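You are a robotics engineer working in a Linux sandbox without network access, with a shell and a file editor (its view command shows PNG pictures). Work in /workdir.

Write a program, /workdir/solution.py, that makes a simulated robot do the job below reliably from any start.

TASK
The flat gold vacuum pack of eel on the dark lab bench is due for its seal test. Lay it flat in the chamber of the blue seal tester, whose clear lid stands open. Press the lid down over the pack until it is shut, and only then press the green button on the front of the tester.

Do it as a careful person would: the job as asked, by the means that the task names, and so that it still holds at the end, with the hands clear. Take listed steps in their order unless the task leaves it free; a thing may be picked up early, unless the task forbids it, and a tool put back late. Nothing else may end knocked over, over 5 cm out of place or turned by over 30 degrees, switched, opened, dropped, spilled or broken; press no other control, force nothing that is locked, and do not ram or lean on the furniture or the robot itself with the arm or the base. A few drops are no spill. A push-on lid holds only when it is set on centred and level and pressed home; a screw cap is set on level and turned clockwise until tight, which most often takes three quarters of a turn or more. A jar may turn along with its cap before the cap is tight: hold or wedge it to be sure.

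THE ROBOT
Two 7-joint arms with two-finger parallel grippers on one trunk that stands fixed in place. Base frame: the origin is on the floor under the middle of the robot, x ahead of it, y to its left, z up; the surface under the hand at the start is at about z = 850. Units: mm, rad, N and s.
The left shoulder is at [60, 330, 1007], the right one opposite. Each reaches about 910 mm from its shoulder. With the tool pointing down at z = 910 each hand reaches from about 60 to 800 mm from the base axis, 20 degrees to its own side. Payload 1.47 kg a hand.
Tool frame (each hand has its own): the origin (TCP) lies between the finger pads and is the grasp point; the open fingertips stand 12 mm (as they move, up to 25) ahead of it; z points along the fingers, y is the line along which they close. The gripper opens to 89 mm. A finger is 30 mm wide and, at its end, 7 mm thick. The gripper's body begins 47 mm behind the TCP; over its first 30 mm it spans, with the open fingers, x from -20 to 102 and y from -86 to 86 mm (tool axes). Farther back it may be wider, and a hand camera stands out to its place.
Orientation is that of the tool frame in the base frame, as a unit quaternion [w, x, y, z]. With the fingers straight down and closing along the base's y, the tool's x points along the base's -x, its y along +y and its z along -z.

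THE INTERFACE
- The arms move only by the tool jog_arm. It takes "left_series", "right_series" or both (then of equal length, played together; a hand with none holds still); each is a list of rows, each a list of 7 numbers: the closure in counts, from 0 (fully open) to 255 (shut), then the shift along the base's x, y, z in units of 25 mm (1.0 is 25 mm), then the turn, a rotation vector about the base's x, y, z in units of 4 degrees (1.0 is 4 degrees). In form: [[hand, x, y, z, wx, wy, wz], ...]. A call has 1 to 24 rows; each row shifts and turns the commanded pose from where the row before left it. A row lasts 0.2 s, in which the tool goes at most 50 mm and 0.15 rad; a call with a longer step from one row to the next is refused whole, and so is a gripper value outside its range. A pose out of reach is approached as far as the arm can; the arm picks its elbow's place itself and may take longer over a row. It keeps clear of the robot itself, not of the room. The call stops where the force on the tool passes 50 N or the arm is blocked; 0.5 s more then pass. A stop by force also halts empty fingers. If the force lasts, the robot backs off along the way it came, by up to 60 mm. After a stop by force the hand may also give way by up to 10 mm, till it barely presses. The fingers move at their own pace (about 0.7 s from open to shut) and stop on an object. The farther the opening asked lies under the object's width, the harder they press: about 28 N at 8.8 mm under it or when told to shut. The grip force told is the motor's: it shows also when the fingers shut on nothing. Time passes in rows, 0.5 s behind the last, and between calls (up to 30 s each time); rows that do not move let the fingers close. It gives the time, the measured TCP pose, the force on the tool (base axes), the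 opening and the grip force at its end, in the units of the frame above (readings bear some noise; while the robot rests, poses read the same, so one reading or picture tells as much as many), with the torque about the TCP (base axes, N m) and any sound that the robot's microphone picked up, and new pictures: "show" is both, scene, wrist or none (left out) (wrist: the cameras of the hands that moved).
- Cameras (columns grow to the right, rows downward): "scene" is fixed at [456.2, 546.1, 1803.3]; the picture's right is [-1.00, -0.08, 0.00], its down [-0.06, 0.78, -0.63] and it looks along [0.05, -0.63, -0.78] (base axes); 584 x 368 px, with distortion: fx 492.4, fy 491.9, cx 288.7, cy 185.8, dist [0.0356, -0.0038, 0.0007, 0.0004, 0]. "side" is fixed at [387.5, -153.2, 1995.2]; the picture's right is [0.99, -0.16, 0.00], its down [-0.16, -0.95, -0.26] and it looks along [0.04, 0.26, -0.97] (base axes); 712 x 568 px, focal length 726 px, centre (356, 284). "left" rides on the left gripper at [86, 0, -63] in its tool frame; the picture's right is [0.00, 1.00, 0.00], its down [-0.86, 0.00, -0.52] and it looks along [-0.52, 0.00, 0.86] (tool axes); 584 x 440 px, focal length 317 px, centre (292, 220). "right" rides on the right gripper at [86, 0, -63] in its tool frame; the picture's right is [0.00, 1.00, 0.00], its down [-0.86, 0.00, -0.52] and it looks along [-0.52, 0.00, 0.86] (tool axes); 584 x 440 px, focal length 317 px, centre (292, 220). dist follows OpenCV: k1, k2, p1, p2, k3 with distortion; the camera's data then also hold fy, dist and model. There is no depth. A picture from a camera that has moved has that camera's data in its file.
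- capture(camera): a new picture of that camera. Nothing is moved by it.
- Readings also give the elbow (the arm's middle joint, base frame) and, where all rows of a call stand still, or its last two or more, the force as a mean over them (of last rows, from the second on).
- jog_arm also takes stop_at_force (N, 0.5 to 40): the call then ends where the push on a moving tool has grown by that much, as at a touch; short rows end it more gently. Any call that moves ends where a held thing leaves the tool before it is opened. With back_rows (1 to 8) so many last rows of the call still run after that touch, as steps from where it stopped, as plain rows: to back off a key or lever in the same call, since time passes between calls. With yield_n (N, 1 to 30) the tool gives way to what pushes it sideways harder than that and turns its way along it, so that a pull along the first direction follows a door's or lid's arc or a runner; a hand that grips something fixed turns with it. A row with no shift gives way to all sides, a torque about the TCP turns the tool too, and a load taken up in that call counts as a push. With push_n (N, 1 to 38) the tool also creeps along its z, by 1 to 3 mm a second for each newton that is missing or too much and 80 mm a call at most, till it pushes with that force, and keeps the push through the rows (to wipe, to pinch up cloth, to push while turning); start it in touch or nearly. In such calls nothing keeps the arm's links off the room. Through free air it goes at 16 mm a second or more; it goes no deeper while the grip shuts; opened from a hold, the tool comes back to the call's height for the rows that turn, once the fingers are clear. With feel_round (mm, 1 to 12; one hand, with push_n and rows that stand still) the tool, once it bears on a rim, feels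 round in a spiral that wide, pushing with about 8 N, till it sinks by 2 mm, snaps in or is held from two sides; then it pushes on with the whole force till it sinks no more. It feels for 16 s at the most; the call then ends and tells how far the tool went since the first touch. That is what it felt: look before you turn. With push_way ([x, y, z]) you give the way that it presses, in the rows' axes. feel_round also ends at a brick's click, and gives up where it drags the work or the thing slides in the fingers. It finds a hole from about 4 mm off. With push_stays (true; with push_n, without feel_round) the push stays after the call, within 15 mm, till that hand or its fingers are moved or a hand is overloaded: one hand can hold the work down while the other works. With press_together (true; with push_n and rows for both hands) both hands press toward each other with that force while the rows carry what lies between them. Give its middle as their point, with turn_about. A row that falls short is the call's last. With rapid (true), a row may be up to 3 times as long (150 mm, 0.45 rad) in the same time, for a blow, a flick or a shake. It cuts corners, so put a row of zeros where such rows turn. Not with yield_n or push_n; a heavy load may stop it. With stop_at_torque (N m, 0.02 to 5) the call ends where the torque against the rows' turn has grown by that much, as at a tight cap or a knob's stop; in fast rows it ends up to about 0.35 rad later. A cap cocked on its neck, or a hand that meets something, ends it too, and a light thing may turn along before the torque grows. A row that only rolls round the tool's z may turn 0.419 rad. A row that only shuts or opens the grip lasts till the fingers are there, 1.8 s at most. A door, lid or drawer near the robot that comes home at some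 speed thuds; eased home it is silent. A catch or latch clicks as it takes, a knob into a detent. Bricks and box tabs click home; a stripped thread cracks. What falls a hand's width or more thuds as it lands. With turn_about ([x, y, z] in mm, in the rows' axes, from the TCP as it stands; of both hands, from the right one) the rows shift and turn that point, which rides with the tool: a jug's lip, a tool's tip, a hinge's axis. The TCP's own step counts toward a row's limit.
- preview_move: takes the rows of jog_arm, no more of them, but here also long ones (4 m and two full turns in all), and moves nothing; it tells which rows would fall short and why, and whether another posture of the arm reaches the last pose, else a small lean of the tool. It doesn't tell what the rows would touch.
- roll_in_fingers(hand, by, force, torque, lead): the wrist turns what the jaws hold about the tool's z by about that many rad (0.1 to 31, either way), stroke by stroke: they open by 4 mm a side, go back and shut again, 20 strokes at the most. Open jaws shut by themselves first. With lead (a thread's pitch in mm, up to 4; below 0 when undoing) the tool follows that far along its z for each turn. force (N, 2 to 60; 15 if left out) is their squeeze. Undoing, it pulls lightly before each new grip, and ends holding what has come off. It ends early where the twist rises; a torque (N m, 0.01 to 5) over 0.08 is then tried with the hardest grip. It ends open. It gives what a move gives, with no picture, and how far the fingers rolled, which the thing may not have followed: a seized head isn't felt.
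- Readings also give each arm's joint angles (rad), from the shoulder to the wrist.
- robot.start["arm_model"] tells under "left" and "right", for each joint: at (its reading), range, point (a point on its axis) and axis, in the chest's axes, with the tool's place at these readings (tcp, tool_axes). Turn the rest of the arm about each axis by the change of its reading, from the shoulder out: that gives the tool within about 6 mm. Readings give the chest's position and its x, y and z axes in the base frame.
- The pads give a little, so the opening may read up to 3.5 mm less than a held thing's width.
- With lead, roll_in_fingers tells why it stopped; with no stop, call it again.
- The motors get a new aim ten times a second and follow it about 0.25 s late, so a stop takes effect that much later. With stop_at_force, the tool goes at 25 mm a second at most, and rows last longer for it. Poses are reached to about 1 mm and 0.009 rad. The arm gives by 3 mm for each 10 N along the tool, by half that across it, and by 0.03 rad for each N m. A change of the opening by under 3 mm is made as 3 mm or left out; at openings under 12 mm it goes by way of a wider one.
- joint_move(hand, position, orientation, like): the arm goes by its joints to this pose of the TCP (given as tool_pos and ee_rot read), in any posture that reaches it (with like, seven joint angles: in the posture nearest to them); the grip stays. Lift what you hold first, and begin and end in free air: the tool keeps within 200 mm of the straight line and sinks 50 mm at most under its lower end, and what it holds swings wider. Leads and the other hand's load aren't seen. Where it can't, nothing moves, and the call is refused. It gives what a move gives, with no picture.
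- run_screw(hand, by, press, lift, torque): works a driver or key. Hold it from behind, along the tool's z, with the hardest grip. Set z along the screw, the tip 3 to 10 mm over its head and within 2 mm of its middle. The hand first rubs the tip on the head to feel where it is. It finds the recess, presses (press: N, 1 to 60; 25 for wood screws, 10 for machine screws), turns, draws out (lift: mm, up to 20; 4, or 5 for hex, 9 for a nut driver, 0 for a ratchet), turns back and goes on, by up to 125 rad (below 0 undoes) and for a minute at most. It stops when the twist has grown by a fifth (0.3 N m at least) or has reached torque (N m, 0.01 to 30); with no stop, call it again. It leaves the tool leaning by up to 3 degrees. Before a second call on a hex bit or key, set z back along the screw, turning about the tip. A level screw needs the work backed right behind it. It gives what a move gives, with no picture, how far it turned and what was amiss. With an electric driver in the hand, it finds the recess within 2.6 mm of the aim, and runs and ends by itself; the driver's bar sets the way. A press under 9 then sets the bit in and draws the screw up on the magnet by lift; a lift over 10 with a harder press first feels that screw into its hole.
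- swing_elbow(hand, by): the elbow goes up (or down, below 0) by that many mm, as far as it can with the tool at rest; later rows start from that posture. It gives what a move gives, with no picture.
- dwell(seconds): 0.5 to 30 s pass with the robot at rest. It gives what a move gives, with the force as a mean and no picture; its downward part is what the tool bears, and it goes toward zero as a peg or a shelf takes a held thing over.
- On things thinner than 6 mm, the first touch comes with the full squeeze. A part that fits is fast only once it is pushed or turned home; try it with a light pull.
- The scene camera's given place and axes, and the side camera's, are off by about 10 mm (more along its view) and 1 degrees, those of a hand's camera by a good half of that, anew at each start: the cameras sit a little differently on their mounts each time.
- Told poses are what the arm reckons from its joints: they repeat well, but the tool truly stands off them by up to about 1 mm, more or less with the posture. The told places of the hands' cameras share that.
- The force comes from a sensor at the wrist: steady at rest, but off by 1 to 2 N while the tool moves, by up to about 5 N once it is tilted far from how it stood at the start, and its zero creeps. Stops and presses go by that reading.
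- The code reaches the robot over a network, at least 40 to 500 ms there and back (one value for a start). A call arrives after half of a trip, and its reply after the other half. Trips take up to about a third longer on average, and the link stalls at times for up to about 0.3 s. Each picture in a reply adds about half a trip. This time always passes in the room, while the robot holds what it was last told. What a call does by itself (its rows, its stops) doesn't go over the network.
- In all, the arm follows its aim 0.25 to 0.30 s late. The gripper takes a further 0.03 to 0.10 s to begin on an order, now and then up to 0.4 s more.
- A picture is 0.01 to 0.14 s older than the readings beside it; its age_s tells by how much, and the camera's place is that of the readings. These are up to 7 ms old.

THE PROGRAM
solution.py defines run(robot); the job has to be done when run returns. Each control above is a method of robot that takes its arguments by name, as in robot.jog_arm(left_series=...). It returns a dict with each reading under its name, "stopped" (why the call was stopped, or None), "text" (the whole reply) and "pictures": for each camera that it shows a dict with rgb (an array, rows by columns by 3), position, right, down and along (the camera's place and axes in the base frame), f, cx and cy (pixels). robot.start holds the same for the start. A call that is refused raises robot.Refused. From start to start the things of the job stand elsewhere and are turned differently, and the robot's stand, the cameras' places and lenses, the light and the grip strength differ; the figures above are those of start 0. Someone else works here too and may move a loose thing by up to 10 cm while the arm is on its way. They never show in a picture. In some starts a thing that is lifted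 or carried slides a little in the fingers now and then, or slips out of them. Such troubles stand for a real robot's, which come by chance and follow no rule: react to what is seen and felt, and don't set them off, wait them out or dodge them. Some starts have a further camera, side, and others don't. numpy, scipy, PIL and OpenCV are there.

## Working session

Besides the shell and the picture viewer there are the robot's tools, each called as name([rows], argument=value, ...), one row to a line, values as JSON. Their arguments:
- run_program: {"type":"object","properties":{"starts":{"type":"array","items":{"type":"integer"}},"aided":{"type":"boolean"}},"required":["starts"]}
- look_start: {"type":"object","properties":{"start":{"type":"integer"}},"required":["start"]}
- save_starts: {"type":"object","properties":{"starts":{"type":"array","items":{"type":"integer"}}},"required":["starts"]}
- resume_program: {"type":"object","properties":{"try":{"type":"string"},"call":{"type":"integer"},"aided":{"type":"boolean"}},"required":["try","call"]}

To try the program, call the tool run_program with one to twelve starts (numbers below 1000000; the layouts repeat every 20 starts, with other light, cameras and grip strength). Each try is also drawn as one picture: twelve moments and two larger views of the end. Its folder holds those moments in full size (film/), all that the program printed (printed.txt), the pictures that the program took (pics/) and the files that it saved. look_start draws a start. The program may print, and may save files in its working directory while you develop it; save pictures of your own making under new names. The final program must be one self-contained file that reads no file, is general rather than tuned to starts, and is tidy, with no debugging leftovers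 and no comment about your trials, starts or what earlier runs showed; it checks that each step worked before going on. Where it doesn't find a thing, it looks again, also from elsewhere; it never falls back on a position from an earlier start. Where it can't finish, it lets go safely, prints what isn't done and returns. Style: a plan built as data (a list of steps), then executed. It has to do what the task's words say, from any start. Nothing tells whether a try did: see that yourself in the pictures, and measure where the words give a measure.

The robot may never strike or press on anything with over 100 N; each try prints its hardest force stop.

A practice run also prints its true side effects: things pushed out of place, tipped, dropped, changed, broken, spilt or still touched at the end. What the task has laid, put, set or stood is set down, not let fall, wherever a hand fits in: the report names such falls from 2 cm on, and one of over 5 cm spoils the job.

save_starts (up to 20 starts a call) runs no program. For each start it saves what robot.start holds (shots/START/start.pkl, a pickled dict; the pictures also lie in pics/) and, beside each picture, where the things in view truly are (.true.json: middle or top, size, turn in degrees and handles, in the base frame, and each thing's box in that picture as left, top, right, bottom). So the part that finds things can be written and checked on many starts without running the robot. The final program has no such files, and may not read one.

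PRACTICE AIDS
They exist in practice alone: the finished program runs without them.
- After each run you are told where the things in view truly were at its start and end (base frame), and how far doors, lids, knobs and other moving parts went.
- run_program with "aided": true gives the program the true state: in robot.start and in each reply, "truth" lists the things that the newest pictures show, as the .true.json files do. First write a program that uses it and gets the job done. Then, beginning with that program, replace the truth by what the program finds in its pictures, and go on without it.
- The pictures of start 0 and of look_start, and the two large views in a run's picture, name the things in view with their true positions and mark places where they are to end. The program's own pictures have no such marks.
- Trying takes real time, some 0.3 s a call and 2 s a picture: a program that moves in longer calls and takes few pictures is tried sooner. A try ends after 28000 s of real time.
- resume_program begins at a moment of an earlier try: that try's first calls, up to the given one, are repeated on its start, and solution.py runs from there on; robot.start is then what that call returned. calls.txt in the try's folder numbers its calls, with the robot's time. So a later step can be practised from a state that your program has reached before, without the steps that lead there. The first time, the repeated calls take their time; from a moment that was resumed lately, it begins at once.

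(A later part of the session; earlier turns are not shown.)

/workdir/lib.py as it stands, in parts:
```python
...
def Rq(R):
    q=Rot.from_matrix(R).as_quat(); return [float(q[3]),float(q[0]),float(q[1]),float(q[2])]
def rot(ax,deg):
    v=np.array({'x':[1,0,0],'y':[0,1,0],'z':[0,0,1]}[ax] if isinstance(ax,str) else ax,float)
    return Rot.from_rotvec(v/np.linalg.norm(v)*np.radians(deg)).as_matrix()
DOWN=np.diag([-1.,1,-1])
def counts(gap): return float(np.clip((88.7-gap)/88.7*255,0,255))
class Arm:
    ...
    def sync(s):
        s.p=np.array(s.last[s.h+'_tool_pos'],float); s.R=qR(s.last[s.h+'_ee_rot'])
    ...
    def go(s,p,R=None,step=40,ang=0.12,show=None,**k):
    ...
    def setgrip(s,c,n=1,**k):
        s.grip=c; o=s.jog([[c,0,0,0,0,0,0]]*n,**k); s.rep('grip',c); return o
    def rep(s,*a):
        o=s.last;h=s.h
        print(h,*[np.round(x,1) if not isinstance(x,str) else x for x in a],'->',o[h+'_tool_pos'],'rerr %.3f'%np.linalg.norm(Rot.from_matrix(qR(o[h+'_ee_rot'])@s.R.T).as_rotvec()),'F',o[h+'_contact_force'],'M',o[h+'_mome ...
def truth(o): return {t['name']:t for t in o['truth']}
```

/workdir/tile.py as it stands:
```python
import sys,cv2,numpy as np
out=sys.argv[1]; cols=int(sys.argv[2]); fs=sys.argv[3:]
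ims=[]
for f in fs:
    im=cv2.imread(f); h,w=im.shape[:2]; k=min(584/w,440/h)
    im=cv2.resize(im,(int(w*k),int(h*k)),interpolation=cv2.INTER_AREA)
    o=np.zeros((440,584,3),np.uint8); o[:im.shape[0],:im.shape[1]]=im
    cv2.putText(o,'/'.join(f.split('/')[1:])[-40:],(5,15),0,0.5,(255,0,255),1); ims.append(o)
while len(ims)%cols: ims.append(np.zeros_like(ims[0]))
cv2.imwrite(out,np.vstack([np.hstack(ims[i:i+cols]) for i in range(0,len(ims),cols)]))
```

```bash
cd /workdir; python3 - <<'E'
import pickle,json,glob,numpy as np
for s in range(40):
    d=pickle.load(open(f'shots/{s}/start.pkl','rb'))
    T={}
    for f in glob.glob(f'shots/{s}/pics/*.true.json'):
        for t in json.load(open(f))['things']: T[t['name']]=t
    e=T['vacuum-packed eel']
    print(s,len(d['pictures']),np.round(d['left_joint angles'],1),np.round(d['right_joint angles'],1),e['centre'][:2],e['yaw'],T['seal tester chamber']['top'][:2],round(d['pictures']['left']['f']))
E
```

```text
0 4 [-1.1 -0.7  0.5  1.7  0.4  2.   2.6] [-0.7 -0.6  0.4  1.7  0.2  2.   2.8] [330.0, -48.0] 63.0 [590.0, 150.0] 317
1 4 [ 1.5 -0.9 -0.6  1.7 -0.5  2.2 -2.3] [ 1.1 -0.7 -0.5  1.7 -0.3  2.  -2.6] [304.0, -166.0] -85.0 [590.0, 50.0] 317
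2 4 [-1.1 -0.7  0.5  1.7  0.4  2.   2.6] [ 1.  -0.7 -0.5  1.7 -0.3  2.  -2.7] [420.0, 222.0] -87.0 [640.0, 100.0] 317
3 4 [ 1.5 -0.9 -0.6  1.7 -0.5  2.2 -2.3] [ 1.1 -0.7 -0.5  1.7 -0.3  2.  -2.6] [455.0, -274.0] -39.0 [640.0, 50.0] 317
4 4 [ 1.5 -0.9 -0.6  1.7 -0.5  2.2 -2.3] [-0.7 -0.6  0.4  1.7  0.2  2.   2.8] [465.0, -165.0] 1.0 [640.0, 150.0] 317
5 4 [ 1.5 -0.9 -0.6  1.7 -0.5  2.2 -2.3] [ 1.1 -0.7 -0.5  1.7 -0.4  2.  -2.6] [432.0, -207.0] -119.0 [690.0, 50.0] 317
6 4 [ 1.5 -0.9 -0.6  1.7 -0.5  2.2 -2.3] [-0.7 -0.6  0.4  1.7  0.2  2.   2.8] [327.0, -70.0] 68.0 [590.0, 150.0] 317
7 4 [ 1.5 -0.9 -0.6  1.7 -0.5  2.2 -2.3] [-0.7 -0.6  0.4  1.7  0.2  2.   2.8] [426.0, -165.0] 119.0 [640.0, 150.0] 317
8 4 [ 1.5 -0.9 -0.6  1.7 -0.5  2.2 -2.3] [ 1.  -0.7 -0.5  1.7 -0.3  2.  -2.7] [384.0, -50.0] 120.0 [640.0, 100.0] 317
9 4 [ 1.5 -0.9 -0.6  1.7 -0.5  2.2 -2.3] [-0.7 -0.6  0.4  1.7  0.2  2.   2.8] [298.0, -3.0] 93.0 [590.0, 150.0] 317
10 4 [ 2.1 -1.  -0.7  1.4 -0.9  2.4 -2.3] [-0.7 -0.6  0.4  1.7  0.2  2.   2.8] [331.0, 105.0] -116.0 [590.0, 150.0] 317
11 4 [-1.1 -0.7  0.5  1.7  0.4  2.   2.6] [-0.7 -0.6  0.4  1.7  0.2  2.   2.8] [426.0, 229.0] -70.0 [690.0, 150.0] 317
12 4 [ 1.5 -0.9 -0.6  1.7 -0.5  2.2 -2.3] [-0.7 -0.6  0.4  1.7  0.2  2.   2.8] [380.0, -106.0] -113.0 [640.0, 150.0] 317
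13 4 [ 1.5 -0.9 -0.6  1.7 -0.5  2.2 -2.3] [ 1.  -0.7 -0.5  1.7 -0.3  2.  -2.7] [388.0, -132.0] -95.0 [640.0, 100.0] 317
14 4 [ 1.5 -0.9 -0.6  1.7 -0.5  2.2 -2.3] [ 1.1 -0.7 -0.5  1.7 -0.4  2.  -2.6] [375.0, -87.0] -77.0 [590.0, 50.0] 317
15 4 [ 1.5 -0.9 -0.6  1.7 -0.5  2.2 -2.3] [ 1.  -0.7 -0.5  1.7 -0.3  2.  -2.7] [396.0, -229.0] 46.0 [640.0, 100.0] 317
16 4 [ 1.5 -0.9 -0.6  1.7 -0.5  2.2 -2.3] [-0.7 -0.6  0.4  1.7  0.2  2.   2.8] [354.0, -162.0] 180.0 [590.0, 150.0] 317
17 4 [ 1.5 -0.9 -0.6  1.7 -0.5  2.2 -2.3] [ 1.1 -0.7 -0.5  1.7 -0.3  2.  -2.6] [403.0, -212.0] -12.0 [590.0, 100.0] 317
18 4 [ 1.5 -0.9 -0.6  1.7 -0.5  2.2 -2.3] [ 1.1 -0.7 -0.5  1.7 -0.3  2.  -2.6] [335.0, -78.0] -120.0 [590.0, 50.0] 317
19 4 [ 1.5 -0.9 -0.6  1.7 -0.5  2.2 -2.3] [ 1.  -0.7 -0.5  1.7 -0.3  2.  -2.7] [394.0, 175.0] -85.0 [640.0, 100.0] 317
20 4 [-1.1 -0.7  0.5  1.7  0.4  2.   2.6] [-0.7 -0.6  0.4  1.7  0.2  2.   2.8] [330.0, -48.0] 63.0 [590.0, 150.0] 317
21 4 [ 1.5 -0.9 -0.6  1.7 -0.5  2.2 -2.3] [ 1.1 -0.7 -0.5  1.7 -0.3  2.  -2.6] [304.0, -166.0] -85.0 [590.0, 50.0] 317
22 4 [ 1.5 -0.9 -0.6  1.7 -0.5  2.2 -2.3] [ 1.  -0.7 -0.5  1.7 -0.3  2.  -2.7] [420.0, 222.0] -87.0 [640.0, 100.0] 317
23 4 [ 1.5 -0.9 -0.6  1.7 -0.5  2.2 -2.3] [ 1.1 -0.7 -0.5  1.7 -0.4  2.  -2.6] [455.0, -274.0] -39.0 [640.0, 50.0] 317
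24 4 [ 1.5 -0.9 -0.6  1.7 -0.5  2.2 -2.3] [-0.7 -0.6  0.4  1.7  0.2  2.   2.8] [465.0, -165.0] 1.0 [640.0, 150.0] 317
25 4 [ 1.5 -0.9 -0.6  1.7 -0.5  2.2 -2.3] [ 1.1 -0.7 -0.5  1.7 -0.3  2.  -2.6] [432.0, -207.0] -119.0 [690.0, 50.0] 317
26 4 [ 1.5 -0.9 -0.6  1.7 -0.5  2.2 -2.3] [-0.7 -0.6  0.4  1.7  0.2  2.   2.8] [327.0, -70.0] 68.0 [590.0, 150.0] 317
27 4 [ 1.5 -0.9 -0.6  1.7 -0.5  2.2 -2.3] [-0.7 -0.6  0.4  1.7  0.2  2.   2.8] [426.0, -165.0] 119.0 [640.0, 150.0] 317
28 4 [ 1.5 -0.9 -0.6  1.7 -0.5  2.2 -2.3] [ 1.  -0.7 -0.5  1.7 -0.3  2.  -2.7] [384.0, -50.0] 120.0 [640.0, 100.0] 317
29 4 [ 2.1 -1.  -0.7  1.4 -0.9  2.4 -2.3] [-0.7 -0.6  0.4  1.7  0.2  2.   2.8] [298.0, -3.0] 93.0 [590.0, 150.0] 317
30 4 [ 1.5 -0.9 -0.6  1.7 -0.5  2.2 -2.3] [-0.7 -0.6  0.4  1.7  0.2  2.   2.8] [331.0, 105.0] -116.0 [590.0, 150.0] 317
31 4 [ 1.5 -0.9 -0.6  1.7 -0.5  2.2 -2.3] [-0.7 -0.6  0.4  1.7  0.2  2.   2.8] [426.0, 229.0] -70.0 [690.0, 150.0] 317
32 4 [ 1.5 -0.9 -0.6  1.7 -0.5  2.2 -2.3] [-0.7 -0.6  0.4  1.7  0.2  2.   2.8] [380.0, -106.0] -113.0 [640.0, 150.0] 317
33 4 [ 1.5 -0.9 -0.6  1.7 -0.5  2.2 -2.3] [ 1.  -0.7 -0.5  1.7 -0.3  2.  -2.7] [388.0, -132.0] -95.0 [640.0, 100.0] 317
34 4 [ 1.5 -0.9 -0.6  1.7 -0.5  2.2 -2.3] [ 1.1 -0.7 -0.5  1.7 -0.3  2.  -2.6] [375.0, -87.0] -77.0 [590.0, 50.0] 317
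35 4 [ 1.5 -0.9 -0.6  1.7 -0.5  2.2 -2.3] [ 1.  -0.7 -0.5  1.7 -0.3  2.  -2.7] [396.0, -229.0] 46.0 [640.0, 100.0] 317
36 4 [ 1.5 -0.9 -0.6  1.7 -0.5  2.2 -2.3] [-0.7 -0.6  0.4  1.7  0.2  2.   2.8] [354.0, -162.0] 180.0 [590.0, 150.0] 317
37 4 [ 1.5 -0.9 -0.6  1.7 -0.5  2.2 -2.3] [ 1.1 -0.7 -0.5  1.7 -0.3  2.  -2.6] [403.0, -212.0] -12.0 [590.0, 100.0] 317
38 4 [ 1.5 -0.9 -0.6  1.7 -0.5  2.2 -2.3] [ 1.1 -0.7 -0.5  1.7 -0.3  2.  -2.6] [335.0, -78.0] -120.0 [590.0, 50.0] 317
39 4 [ 1.5 -0.9 -0.6  1.7 -0.5  2.2 -2.3] [ 1.  -0.7 -0.5  1.7 -0.3  2.  -2.7] [394.0, 175.0] -85.0 [640.0, 100.0] 317
```

```bash
cd /workdir; cat >> lib.py <<'E'

class Kin:
    def __init__(s,start,hand):
        m=start['arm_model'][hand]
        A=np.array(start['chest axes'],float).T; o=np.array(start['chest position'],float)
        s.q0=np.array(m['at']); s.lim=np.array(m['range'])
        s.pt=np.array(m['point'])@A.T+o; s.ax=np.array(m['axis'])@A.T
        s.ax/=np.linalg.norm(s.ax,axis=1)[:,None]
        s.tcp=A@np.array(m['tcp'])+o; s.R=Rot.from_matrix(A@np.array(m['tool_axes']).T).as_matrix()
    def fk(s,q):
        Rs=Rot.from_rotvec(s.ax*(q-s.q0)[:,None]).as_matrix()
        R=np.eye(3); t=np.zeros(3); P=[];A=[]
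        for Ri,p,a in zip(Rs,s.pt,s.ax):
            P.append(R@p+t); A.append(R@a)
            t=t+R@(p-Ri@p); R=R@Ri
        return R@s.tcp+t,R@s.R,np.array(P),np.array(A)
    def ik(s,p,R,q,ref=None,it=60,margin=0.08):
        q=np.array(q,float)
        for i in range(it):
            t,Rt,P,A=s.fk(q)
            e=np.r_[(p-t)/300,Rot.from_matrix(R@Rt.T).as_rotvec()]
            J=np.vstack([np.cross(A,t-P).T/300,A.T])
            Ji=J.T@np.linalg.inv(J@J.T+1e-3*np.eye(6))
            d=Ji@e
            if ref is not None and i<it-10: d+=(np.eye(7)-Ji@J)@(ref-q)*0.2
            elif np.linalg.norm(e)<1e-3: break
            d*=min(1,0.4/np.abs(d).max())
            q=np.clip(q+d,s.lim[:,0]+margin,s.lim[:,1]-margin)
        return q,np.linalg.norm(e)
E
python3 - <<'E'
import pickle
from lib import *
np.set_printoptions(precision=2,suppress=True,linewidth=150)
d=pickle.load(open('shots/4/start.pkl','rb'))
for h in ['left','right']:
    k=Kin(d,h); t,R,P,A=k.fk(np.zeros(7)); print(h,t,R,P,A,sep='\n')
E
```

```text
left
[ -40.68  330.14 1889.14]
[[-1.  0.  0.]
 [-0. -1.  0.]
 [ 0.  0.  1.]]
[[  60.1   330.1  1006.8 ]
 [  60.1   330.1  1006.8 ]
 [  60.05  330.15 1299.77]
 [ 112.58  330.11 1299.81]
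 [  35.14  330.13 1642.33]
 [  35.14  330.13 1642.33]
 [ -40.77  330.09 1739.34]]
[[ 0.  0. -1.]
 [-0.  1.  0.]
 [ 0.  0. -1.]
 [-0.  1. -0.]
 [-0.  0. -1.]
 [-0.  1. -0.]
 [-0. -0. -1.]]
right
[ -41.13 -329.85 1889.04]
[[-1. -0. -0.]
 [ 0. -1. -0.]
 [-0. -0.  1.]]
[[  60.1  -329.9  1006.8 ]
 [  60.1  -329.9  1006.8 ]
 [  60.08 -329.94 1299.82]
 [ 112.56 -329.94 1299.77]
 [  34.99 -329.96 1642.28]
 [  34.99 -329.96 1642.28]
 [ -41.05 -329.87 1739.24]]
[[ 0.  0.  1.]
 [-0.  1.  0.]
 [-0. -0.  1.]
 [-0.  1.  0.]
 [-0.  0.  1.]
 [-0.  1.  0.]
 [-0. -0.  1.]]
```

```bash
cd /workdir; cat > solution.py <<'E'
import sys; sys.path.insert(0,'/workdir')
from lib import *
np.set_printoptions(precision=2,suppress=True,linewidth=150)
def frame(z,x):
    z=np.array(z,float);z/=np.linalg.norm(z);x=np.array(x,float);x-=z*(x@z);x/=np.linalg.norm(x)
    return np.c_[x,np.cross(z,x),z]
def jm(a,k,p,R,ref):
    q,e=k.ik(np.array(p,float),R,ref,ref=np.array(ref,float)); print('ik',q,e)
    try:
        a.last=a.r.joint_move(hand=a.h,position=list(map(float,p)),orientation=Rq(R),like=q.tolist())
    except a.r.Refused as ex: print('REFUSED',ex); return
    a.sync(); a.rep('jm',p); print(a.last[a.h+'_joint angles'])
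def run(robot):
    T=truth(robot.start); C=np.array(T['seal tester chamber']['top'])
    r=Arm(robot,'right'); l=Arm(robot,'left'); kr=Kin(robot.start,'right'); kl=Kin(robot.start,'left')
    # right gripper seen by left camera
    jm(r,kr,[400,-100,1150],frame([0,0,-1],[0,-1,0]),[0.5,-0.2,0,1.7,0,1.6,2.0])
    Rc=frame([0,-1,0],[0,0,1]); Rc=rot('x',-31)@Rc
    print(Rc@np.array([-.52,0,.86]))
    jm(l,kl,[400,150,1200],Rc,[-0.5,-0.2,0,1.9,1,1.0,0])
    robot.capture(camera='left')
    r.setgrip(40); robot.capture(camera='left')
    r.setgrip(255); robot.capture(camera='left')
    r.setgrip(0)
    r.go(r.p,frame([0,0,-1],[1,0,0])); robot.capture(camera='left')
    r.go([330,-330,1230])
    # tester views
    R=frame([1,0,-0.15],[0,0,1])
    jm(l,kl,[C[0]-170,C[1]+30,1200],R,[0,-0.5,0,2.2,0,0,0]); robot.capture(camera='left')
    l.go([C[0]-120,C[1]+30,1300],frame([1,0,0.45],[0,0,1]),show='both')
    l.go([C[0]-180,C[1],1150],frame([1,0,-0.6],[0,0,1]),show='wrist')
    l.go([C[0]-250,C[1],1000],frame([1,0,-0.3],[0,0,1]),show='wrist')
    jm(r,kr,[C[0],C[1]-400,1050],frame([0.3,1,-0.1],[0,0,1]),[-0.5,0.2,0,1.7,1.5,1.6,0]); robot.capture(camera='right')
E
```

```text
(no output)
```

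run_program(starts=[4], aided=true)

```text
start 4: the program ran to its end; ended at 27 s after 18 calls; force stops 0; side effects: none; picture: runs/004_start4/film.png
truly, at the start (base frame, mm): vacuum-packed eel middle [465.0, -165.0, 858.0], turned 1.0 degrees; seal tester chamber top [640.0, 150.0, 972.0], turned -90.0 degrees; seal tester lid middle [769.0, 150.0, 1165.0], turned to 96.0 degrees (shut 0.0, open 96.0); seal tester test button middle [482.0, 10.0, 925.0], slid to -0.0 (shut 0.0, open 4.0); seal tester power switch middle [479.0, 300.0, 915.0], turned to 90.0 degrees (shut 0.0, open 90.0)
truly, at the end (base frame, mm): vacuum-packed eel middle [465.0, -165.0, 858.0], turned 1.0 degrees; seal tester chamber top [640.0, 150.0, 972.0], turned -90.0 degrees; seal tester lid middle [769.0, 150.0, 1165.0], turned to 96.0 degrees (shut 0.0, open 96.0); seal tester test button middle [482.0, 10.0, 925.0], slid to -0.0 (shut 0.0, open 4.0); seal tester power switch middle [479.0, 300.0, 915.0], turned to 90.0 degrees (shut 0.0, open 90.0); lens tissue middle [850.0, -400.0, 850.0], its own corners [[770.0, -345.0, 850.0], [770.0, -455.0, 850.0], [930.0, -455.0, 850.0], [930.0, -345.0, 850.0]], 100% lying open; north lab bench sixth unit top drawer middle [529.0, -150.0, 703.0], slid to 0.0 (shut 0.0, open 432.0); north lab bench fifth unit top drawer middle [529.0, 450.0, 703.0], slid to 0.0 (shut 0.0, open 432.0)
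truly, parts that move: seal tester lid turns from 0 (shut) to 96 (open) degrees: 96 at the start, 96 to 96 on the way, 96 at the end; seal tester test button slides from 0 (shut) to 4 (open) mm: -0 at the start, -0 to -0 on the way, -0 at the end; seal tester power switch turns from 0 (shut) to 90 (open) degrees: 90 at the start, 90 to 90 on the way, 90 at the end; north lab bench fifth unit top drawer slides from 0 (shut) to 432 (open) mm: 0 at the start, 0 to 0 on the way, 0 at the end; north lab bench sixth unit top drawer slides from 0 (shut) to 432 (open) mm: 0 at the start, 0 to 0 on the way, 0 at the end
ik [ 0.53 -0.19  0.06  1.72  0.01  1.61  2.16] 4.51786763829796e-05
right jm [ 400 -100 1150] -> [400.1, -99.2, 1150.0] rerr 0.000 F [0.0, 0.0, 0.0] M [0.0, 0.0, 0.01] gap 88.8 gf 0.1 stop None t 2.3
[0.483, -0.194, 0.098, 1.723, 0.016, 1.609, 2.154]
[ 0. -1. -0.]
ik [-0.26 -0.21  0.06  2.58  1.86  2.09 -2.24] 0.0007999866825075129
REFUSED it found no way there; nothing moved
right grip 40 -> [400.1, -99.6, 1149.9] rerr 0.000 F [0.0, 0.1, -0.1] M [0.0, 0.01, 0.0] gap 74.9 gf 0.1 stop None t 3.5
right grip 255 -> [400.1, -99.6, 1149.9] rerr 0.000 F [0.0, 0.0, -0.2] M [0.01, 0.0, 0.0] gap 0.0 gf 20.3 stop None t 5.0
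right grip 0 -> [400.1, -99.6, 1149.9] rerr 0.000 F [0.0, -0.2, 0.0] M [0.03, 0.0, 0.0] gap 88.8 gf 0.0 stop None t 6.5
right go [ 400.1  -99.2 1150. ] -> [400.4, -100.1, 1149.7] rerr 0.007 F [0.1, 0.1, -0.1] M [-0.02, 0.01, 0.0] gap 88.8 gf 0.1 stop None t 9.9
right go [ 330 -330 1230] -> [329.9, -331.1, 1230.1] rerr 0.003 F [0.5, 0.3, -0.2] M [-0.02, 0.06, 0.0] gap 88.8 gf 0.2 stop None t 12.0
ik [-0.33 -0.95  0.71  2.75  0.2  -0.17  0.37] 0.0005879256049857398
left jm [ 470.  180. 1200.] -> [470.1, 179.6, 1199.9] rerr 0.000 F [0.4, -0.9, 0.1] M [0.02, 0.04, 0.12] gap 88.8 gf 0.0 stop None t 16.6
[-0.389, -0.969, 0.546, 2.716, -0.663, -0.185, 1.086]
left go [ 520.  180. 1300.] -> [520.4, 180.8, 1300.0] rerr 0.010 F [-0.3, -1.1, -0.1] M [-0.07, 0.01, 0.15] gap 88.8 gf 0.1 stop None t 18.3
left go [ 460.  150. 1150.] -> [459.3, 151.3, 1149.2] rerr 0.005 F [0.3, -0.9, 0.6] M [0.07, 0.1, 0.11] gap 88.8 gf 0.0 stop None t 20.7
left go [ 390.  150. 1000.] -> [389.5, 150.7, 999.7] rerr 0.005 F [0.1, -0.8, 0.2] M [0.03, 0.05, 0.1] gap 88.8 gf 0.0 stop None t 22.9
ik [-0.38  0.36  0.11  1.86  1.47  1.48 -2.21] 0.0006315484781603065
right jm [ 640. -250. 1050.] -> [640.0, -250.8, 1050.0] rerr 0.000 F [-0.1, 1.4, -1.0] M [0.13, -0.03, -0.08] gap 88.8 gf 0.0 stop None t 26.5
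[-0.375, 0.358, 0.101, 1.861, 1.471, 1.48, -2.21]
```

```bash
cd /workdir; ls runs/004_start4/pics/*.png; python3 tile.py v/t.png 3 $(ls runs/004_start4/pics/*.png | tail -n 6)
```

```text
runs/004_start4/pics/000_left.png
runs/004_start4/pics/000_right.png
runs/004_start4/pics/000_scene.png
runs/004_start4/pics/000_side.png
runs/004_start4/pics/003_left.png
runs/004_start4/pics/005_left.png
runs/004_start4/pics/007_left.png
runs/004_start4/pics/011_left.png
runs/004_start4/pics/015_left.png
runs/004_start4/pics/016_left.png
runs/004_start4/pics/016_scene.png
runs/004_start4/pics/017_left.png
runs/004_start4/pics/018_left.png
runs/004_start4/pics/021_right.png
```

View /workdir/v/t.png

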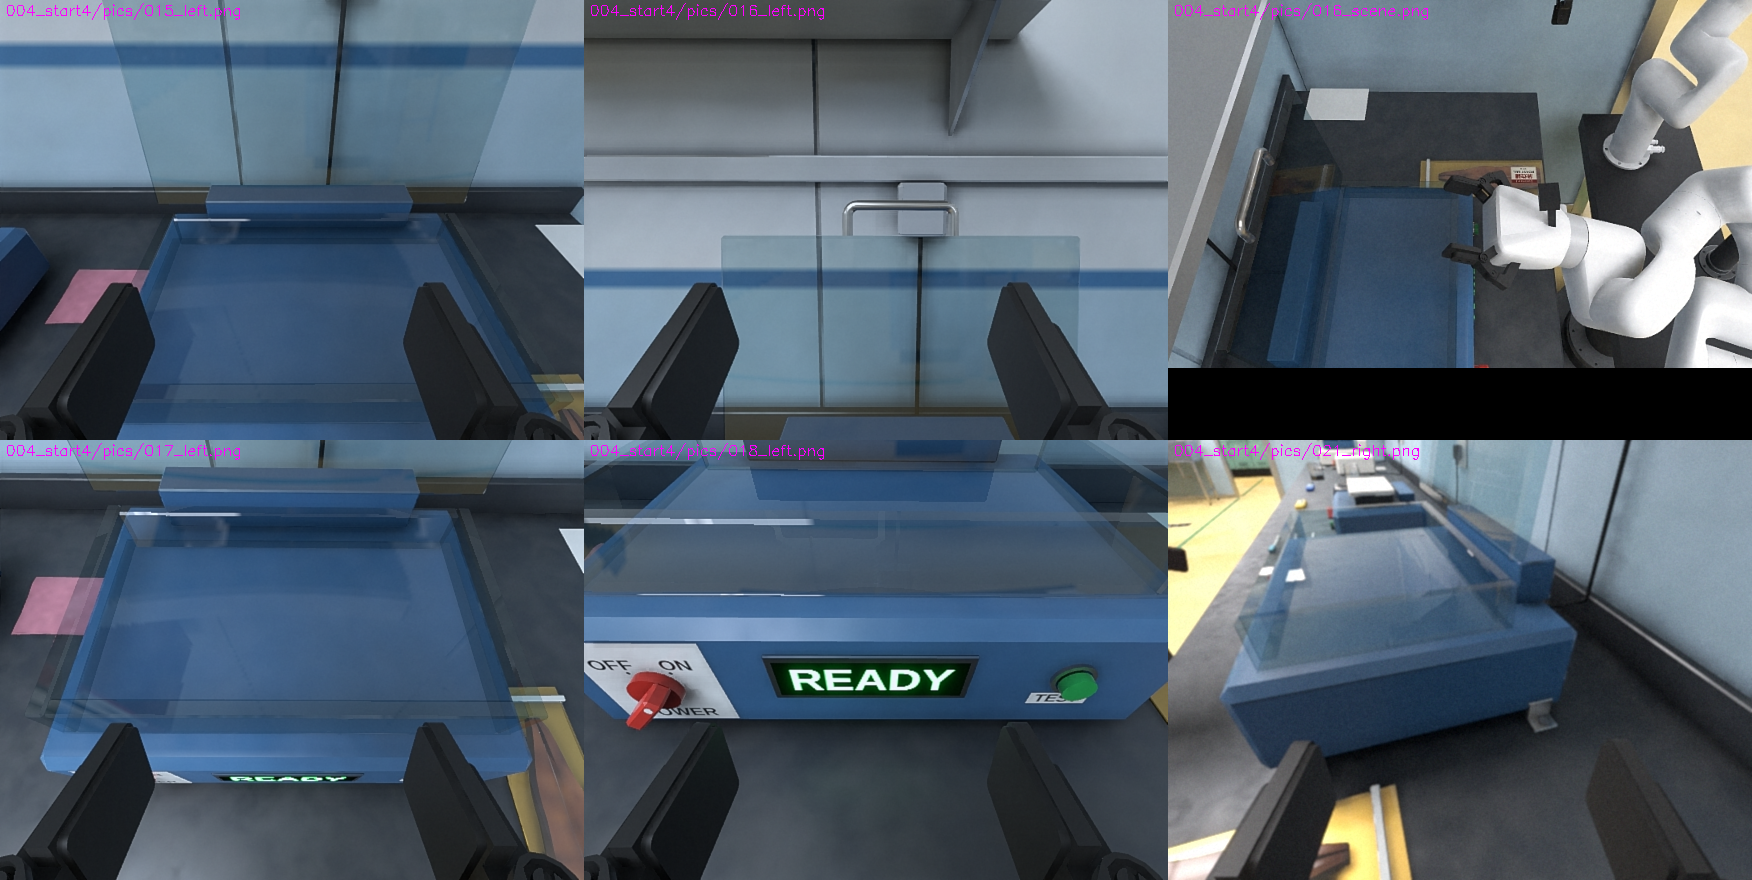

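```bash
cd /workdir; cat > meas.py <<'E'
import json,numpy as np
np.set_printoptions(precision=1,suppress=True)
def cam(f): return {k:np.array(v) if isinstance(v,list) else v for k,v in json.load(open(f)).items()}
def ray(c,u,v): return c['along']+c['right']*(u-c['cx'])/c['f']+c['down']*(v-c['cy'])/c['f']
def hit(c,u,v,p,n):
    d=ray(c,u,v);n=np.array(n,float); return c['position']+d*((np.array(p)-c['position'])@n)/(d@n)
E
python3 - <<'E'
from meas import *
c=cam('runs/004_start4/pics/016_left.json')
n=[.9945,0,-.1045]
for nm,uv in dict(tl=(138,236),tr=(495,236),hl=(259,230),hr=(374,230),htop=(316,200),hbot=(316,209),hli=(268,230)).items():
    print(nm,hit(c,*uv,[785,150,1318],n)-[640,150,0])
c=cam('runs/004_start4/pics/018_left.json')
for nm,uv in dict(facetop=(300,202),facebot=(300,279),br=(540,279),disp_tl=(180,217),disp_tr=(395,217),disp_br=(378,259),lab_tr=(115,204),lab_br=(155,278)).items():
    print(nm,hit(c,*uv,[490,150,900],[1,0,0])-[640,150,0])
print('btn',hit(c,494,246,[478,0,0],[1,0,0])-[640,150,0],hit(c,474,246,[478,0,0],[1,0,0])-[640,150,0])
c=cam('runs/004_start4/pics/017_left.json')
for nm,uv in dict(fl=(27,277),fr=(556,277),bl=(108,65),br=(478,65)).items():
    print(nm,hit(c,*uv,[0,0,1022],[0,0,1])-[640,150,0])
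for nm,uv in dict(fl=(40,322),fr=(533,322)).items():
    print(nm,hit(c,*uv,[0,0,955],[0,0,1])-[640,150,0])
E
cat > solution.py <<'E'
import sys; sys.path.insert(0,'/workdir')
from lib import *
np.set_printoptions(precision=2,suppress=True,linewidth=150)
def frame(z,x):
    z=np.array(z,float);z/=np.linalg.norm(z);x=np.array(x,float);x-=z*(x@z);x/=np.linalg.norm(x)
    return np.c_[x,np.cross(z,x),z]
def jm(a,k,p,R,ref):
    q,e=k.ik(np.array(p,float),R,ref,ref=np.array(ref,float)); print('ik',q,e)
    try:
        a.last=a.r.joint_move(hand=a.h,position=list(map(float,p)),orientation=Rq(R),like=q.tolist())
    except a.r.Refused as ex: print('REFUSED',ex); return
    a.sync(); a.rep('jm',p); print(a.last[a.h+'_joint angles'])
def run(robot):
    T=truth(robot.start); C=np.array(T['seal tester chamber']['top'])
    r=Arm(robot,'right'); l=Arm(robot,'left'); kr=Kin(robot.start,'right'); kl=Kin(robot.start,'left')
    jm(l,kl,[380,130,1130],frame([0,0,-1],[0,1,0]),[0.5,-0.2,0,1.7,0,1.6,2.0])
    jm(r,kr,[380,-150,1110],frame([0,1,0.6],[0,0,1]),[-0.5,0.2,0,1.7,1.5,1.6,0]); robot.capture(camera='right')
    l.setgrip(30); robot.capture(camera='right')
    l.setgrip(255); robot.capture(camera='right')
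    l.setgrip(0)
    l.go(l.p,frame([0,0,-1],[1,0,0])); robot.capture(camera='right')
    r.go([330,-300,1200])
    piv=C+[125,0,68]
    def H(th): t=np.radians(th); return piv+278.6*np.array([-np.cos(t),0,np.sin(t)])-9.2*np.array([np.sin(t),0,np.cos(t)])
    def Rr(pitch): p=np.radians(pitch); return frame([np.cos(p),0,-np.sin(p)],[0,1,0])
    l.setgrip(counts(30))
    l.go([450,200,1300],Rr(0)); print(l.last['left_joint angles'])
    l.go(H(96)-[60,0,0],show='wrist'); print(l.last['left_joint angles'])
    l.go(H(96),step=10,stop_at_force=8,show='both')
    l.setgrip(255)
    for th in [90,80,70,60]:
        l.go(H(th),step=15)
        o=l.setgrip(255,3); print(o['left_mean force'])
    l.setgrip(counts(30),3,show='both')
    l.go(H(60)-[60,0,0],show='both')
    robot.dwell(seconds=3)
    print(truth(robot.capture(camera='scene'))['seal tester lid'])
E
```

```text
tl [ 142.   207.  1289.3]
tr [ 141.9 -197.7 1288.7]
hl [ 142.7   69.5 1295.9]
hr [ 142.7  -60.8 1295.7]
htop [ 146.2    4.9 1329.6]
hbot [ 145.2    4.9 1319.4]
hli [ 142.7   59.3 1295.9]
facetop [-150.    -3.4  965.3]
facebot [-150.    -5.3  878.2]
br [-150.  -199.   878.5]
disp_tl [-150.    72.3  951.8]
disp_tr [-150.   -63.9  952.1]
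disp_br [-150.   -62.5  906.2]
lab_tr [-150.   108.6  963.4]
lab_br [-150.   111.1  879.5]
btn [-162.  -128.5  937.8] [-162.  -115.6  937.7]
fl [-116.8  202.2 1022. ]
fr [-115.7 -199.5 1022. ]
bl [ 127.6  207.4 1022. ]
br [ 130.1 -206.9 1022. ]
fl [-138.   231.4  955. ]
fr [-137.  -219.8  955. ]
```

run_program(starts=[4], aided=true)

```text
start 4: the program ran to its end; ended at 45 s after 28 calls; force stops 1, the hardest at 66 N; side effects: seal tester lid is still touched; picture: runs/005_start4/film.png
truly, at the start (base frame, mm): vacuum-packed eel middle [465.0, -165.0, 858.0], turned 1.0 degrees; seal tester chamber top [640.0, 150.0, 972.0], turned -90.0 degrees; seal tester lid middle [769.0, 150.0, 1165.0], turned to 96.0 degrees (shut 0.0, open 96.0); seal tester test button middle [482.0, 10.0, 925.0], slid to -0.0 (shut 0.0, open 4.0); seal tester power switch middle [479.0, 300.0, 915.0], turned to 90.0 degrees (shut 0.0, open 90.0)
truly, at the end (base frame, mm): vacuum-packed eel middle [465.0, -165.0, 858.0], turned 1.0 degrees; seal tester chamber top [640.0, 150.0, 972.0], turned -90.0 degrees; seal tester lid middle [669.0, 150.0, 1119.0], turned to 43.7 degrees (shut 0.0, open 96.0); seal tester test button middle [482.0, 10.0, 925.0], slid to -0.0 (shut 0.0, open 4.0); seal tester power switch middle [479.0, 300.0, 915.0], turned to 90.0 degrees (shut 0.0, open 90.0)
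truly, parts that move: seal tester lid turns from 0 (shut) to 96 (open) degrees: 96 at the start, 43.7 to 96 on the way, 43.7 at the end; seal tester test button slides from 0 (shut) to 4 (open) mm: -0 at the start, -0 to -0 on the way, -0 at the end; seal tester power switch turns from 0 (shut) to 90 (open) degrees: 90 at the start, 90 to 90 on the way, 90 at the end
, 0.1] M [0.02, -0.01, 0.0] gap 29.5 gf 0.1 stop None t 15.8
left go [ 450  200 1300] -> [450.5, 200.6, 1298.9] rerr 0.006 F [0.1, -0.9, -0.2] M [0.0, -0.02, 0.14] gap 29.5 gf 0.0 stop None t 20.0
[-0.279, -1.0, 0.538, 2.655, 0.178, -0.148, 1.84]
left go [ 725.  150. 1318.] -> [725.5, 150.1, 1316.7] rerr 0.007 F [0.2, -0.8, 0.2] M [0.0, 0.04, 0.12] gap 29.5 gf 0.0 stop None t 23.0
[-1.682, -0.51, 1.716, 1.759, 0.175, -0.251, 1.902]
left go [ 785.  150. 1318.] -> [785.9, 150.3, 1317.0] rerr 0.007 F [0.1, -1.1, 0.2] M [0.0, 0.05, 0.15] gap 29.5 gf 0.2 stop None t 26.0
left grip 255 -> [784.6, 148.9, 1317.0] rerr 0.008 F [-0.4, -3.6, 1.1] M [0.31, 0.05, -0.09] gap 11.5 gf 27.7 stop None t 27.3
left go [ 755.8  150.  1318.6] -> [755.9, 149.0, 1317.9] rerr 0.013 F [1.1, -5.1, 2.5] M [0.24, -0.16, 0.2] gap 11.5 gf 27.9 stop None t 28.3
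left grip 255 -> [755.9, 149.0, 1317.9] rerr 0.013 F [0.7, -4.9, 2.7] M [0.18, -0.11, 0.29] gap 11.5 gf 27.9 stop None t 29.5
[0.73, -5.06, 2.42]
left go [ 707.6  150.  1312.8] -> [706.5, 149.4, 1312.5] rerr 0.015 F [-0.5, -4.3, 3.4] M [0.23, -0.14, 0.26] gap 11.5 gf 27.6 stop None t 30.9
left grip 255 -> [706.5, 149.4, 1312.5] rerr 0.015 F [-0.9, -4.2, 3.3] M [0.23, -0.13, 0.26] gap 11.5 gf 27.7 stop None t 32.1
[-0.82, -4.25, 3.31]
left go [ 661.1  150.  1298.7] -> [660.1, 149.3, 1299.2] rerr 0.014 F [-2.1, -4.0, 4.3] M [0.17, -0.16, 0.18] gap 11.5 gf 28.0 stop None t 33.5
left grip 255 -> [660.0, 149.3, 1299.1] rerr 0.014 F [-1.9, -4.1, 4.4] M [0.19, -0.16, 0.23] gap 11.5 gf 27.9 stop None t 34.7
[-2.0, -4.14, 4.36]
left go [ 617.7  150.  1276.7] -> [615.9, 149.8, 1276.4] rerr 0.014 F [-4.6, -4.1, 3.2] M [0.18, -0.11, 0.31] gap 11.5 gf 28.3 stop None t 36.0
left grip 255 -> [615.9, 149.8, 1276.4] rerr 0.013 F [-4.7, -4.0, 3.4] M [0.06, 0.0, 0.55] gap 11.5 gf 28.0 stop None t 37.2
[-4.52, -3.95, 3.44]
left grip 168.8 -> [615.2, 151.6, 1274.0] rerr 0.013 F [-0.6, 1.7, -4.7] M [0.03, -0.07, 0.08] gap 31.2 gf 2.2 stop None t 39.5
left go [ 557.7  150.  1276.7] -> [578.0, 152.2, 1240.0] rerr 0.000 F [3.7, -1.5, -5.3] M [0.0, -0.16, 0.16] gap 34.1 gf 0.6 stop stopped in row 2 (left hand): the force on the tool passed its limit at 66 N (the readings are from after the stop); the commanded pose is now the measured one t 40.9
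{'name': 'seal tester lid', 'centre': [669.0, 150.0, 1119.0], 'handles': [[557.0, 150.0, 1226.0]], 'moves': 'turns', 'axis': [0.0, 1.0, 0.0], 'pivot': [765.0, 150.0, 1040.0], 'now': 43.7, 'shut_open': [0.0, 96.0]}
```

```bash
cd /workdir; ls runs/005_start4/pics/*.png | wc -l; head -c 1500 runs/005_start4/printed.txt; python3 tile.py v/t.png 3 $(ls runs/005_start4/pics/*.png | tail -n +5 | head -9)
```

```text
16
ik [ 0.51 -0.32  0.04  1.89  0.01  1.56  2.12] 0.00010599117260655035
left jm [ 380  130 1130] -> [380.5, 129.9, 1130.0] rerr 0.000 F [0.2, -0.1, -0.1] M [0.01, 0.02, 0.0] gap 88.8 gf 0.1 stop None t 5.8
[0.48, -0.316, 0.061, 1.894, 0.019, 1.564, 2.114]
ik [-0.36 -0.    0.14  2.64  1.66  2.15 -2.55] 0.0008342680703855137
REFUSED it found no way there; nothing moved
left grip 30 -> [380.5, 129.9, 1130.1] rerr 0.000 F [-0.1, -0.1, -0.1] M [0.01, -0.01, 0.0] gap 78.7 gf 0.1 stop None t 7.0
left grip 255 -> [380.5, 129.9, 1130.1] rerr 0.000 F [0.0, 0.0, 0.0] M [0.0, 0.0, 0.0] gap 0.0 gf 22.8 stop None t 8.5
left grip 0 -> [380.5, 129.9, 1130.1] rerr 0.000 F [0.1, -0.1, 0.0] M [0.02, 0.0, 0.01] gap 88.8 gf 0.1 stop None t 10.0
left go [ 380.5  129.9 1130. ] -> [380.3, 130.3, 1129.9] rerr 0.007 F [-0.1, -0.2, -0.1] M [0.04, -0.02, 0.0] gap 88.8 gf 0.0 stop None t 13.3
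right go [ 330 -300 1200] -> [329.6, -300.5, 1199.5] rerr 0.000 F [0.0, -0.1, 0.2] M [0.01, 0.0, 0.0] gap 88.8 gf 0.0 stop None t 14.4
left grip 168.8 -> [380.3, 130.3, 1129.8] rerr 0.007 F [-0.1, -0.2, 0.1] M [0.02, -0.01, 0.0] gap 29.5 gf 0.1 stop None t 15.8
left go [ 450  200 1300] -> [450.5, 200.6, 1298.9] rerr 0.006 F [0.1, -0.9, -0.2] M [0.0, -0.02, 0.14] gap 29.5 gf 0.0 stop None t 20.0
[-0.279, -1.0, 0.538, 2.655, 0.178, -0.148, 1.84]
left go [ 725.  150. 1318.] -> [725.5, 150.1, 1316.7] rerr 0.007 F [0.2, -0.8, 0.2] M [0.0, 0.04, 0.12] gap 29.5 gf 0.0 stop None t 23.0
[-1.682, -0.51, 1.716, 1.759, 0.175, -0.
```

View /workdir/v/t.png

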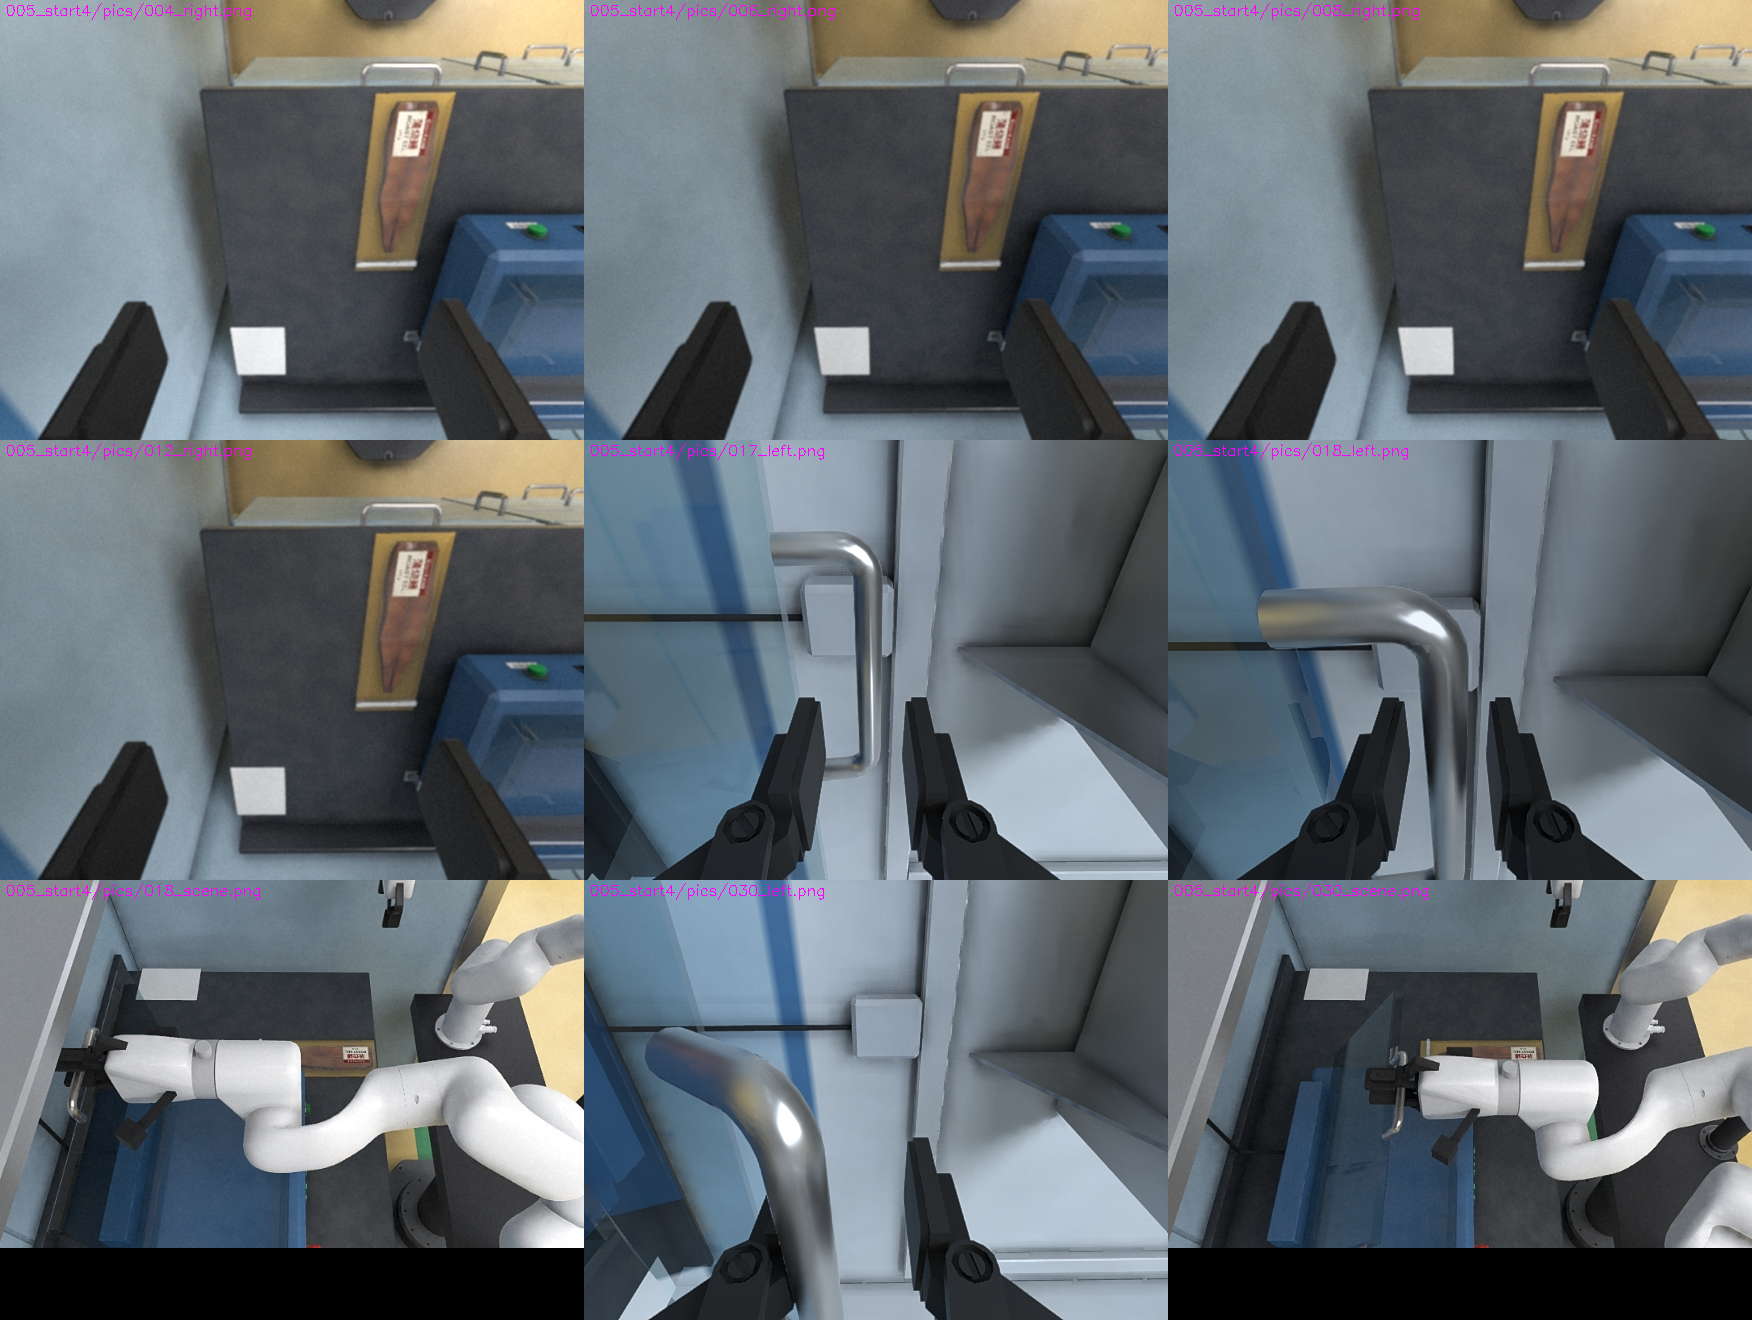

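```bash
cd /workdir; cat >> lib.py <<'E'
def frame(z,x):
    z=np.array(z,float);z/=np.linalg.norm(z);x=np.array(x,float);x-=z*(x@z);x/=np.linalg.norm(x)
    return np.c_[x,np.cross(z,x),z]
np.set_printoptions(precision=2,suppress=True,linewidth=150)
E
cat > solution.py <<'E'
import sys; sys.path.insert(0,'/workdir')
from lib import *
def run(robot):
    T=truth(robot.start); C=np.array(T['seal tester chamber']['top'])
    r=Arm(robot,'right'); l=Arm(robot,'left')
    piv=C+[125,0,68]
    def H(th): t=np.radians(th); return piv+278.6*np.array([-np.cos(t),0,np.sin(t)])-9.2*np.array([np.sin(t),0,np.cos(t)])+[0,15,0]
    def Rr(pitch): p=np.radians(pitch); return frame([np.cos(p),0,-np.sin(p)],[0,1,0])
    def lid():
        o=robot.capture(camera='scene'); t=truth(o); print('   LID',t['seal tester lid']['now'])
    def snd(o): print('   ',{k:v for k,v in o.items() if 'sound' in k or 'heard' in k}, [x for x in o['text'].split('\n') if not x.startswith(('left','right','chest','time'))], o['left_joint angles'])
    l.grip=counts(27)
    l.go([420,250,1230],rot('z',60)@DOWN); l.go([420,250,1230],rot('z',150)@DOWN);l.go([420,250,1230],Rr(90))
    o=robot.preview_move(left_series=[[0,20,0,0,0,0,0]]); print({k:v for k,v in o.items() if k!='pictures'})
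    l.go(H(96)-[150,0,-10],Rr(6)); snd(l.last)
    l.go(H(96)-[40,0,-4]); snd(l.last)
    l.go(H(96),step=10,stop_at_force=8)
    l.setgrip(255)
    for th in [85,75,65,55,45,35,25,15,10,6,4,3,2,1,0]:
        o=l.go(H(th),Rr(min(90,96-th+6*th/96-6*(1-th/96))),step=15); snd(o)
        if th<5: lid()
    l.setgrip(counts(27),3); snd(l.last); lid()
    l.go(l.p+[0,0,50],show='wrist'); lid()
    l.grip=255
    l.go([C[0]-108,C[1],1080])
    o=l.go([C[0]-108,C[1],1050],step=3,stop_at_force=4); snd(o); lid()
    for i in range(6):
        o=l.go(l.p+[0,0,-2]); snd(o); lid()
        if o['left_contact_force'][2]>38: break
    l.go(l.p+[0,0,60]); lid()
    B=np.array(T['seal tester test button']['handles'][0])
    Rb=frame([np.cos(.35),0,-np.sin(.35)],[0,0,1])
    l.go([C[0]-220,C[1]-100,1130],frame([0,0,-1],[1,0,0]))
    l.go(B+[-90,0,30],Rb,show='both'); snd(l.last)
    l.go(B+[-45,0,0])
    o=l.go(B+[-15,0,0],step=3,stop_at_force=2); snd(o)
    for i in range(8):
        o=l.go(l.p+[1.5,0,0]); snd(o); print('BTN',truth(robot.capture(camera='left')).get('seal tester test button',{}).get('now'))
        if o['left_contact_force'][0]<-30: break
    l.go(B+[-120,60,30],show='both'); snd(l.last)
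E
```

```text
(no output)
```

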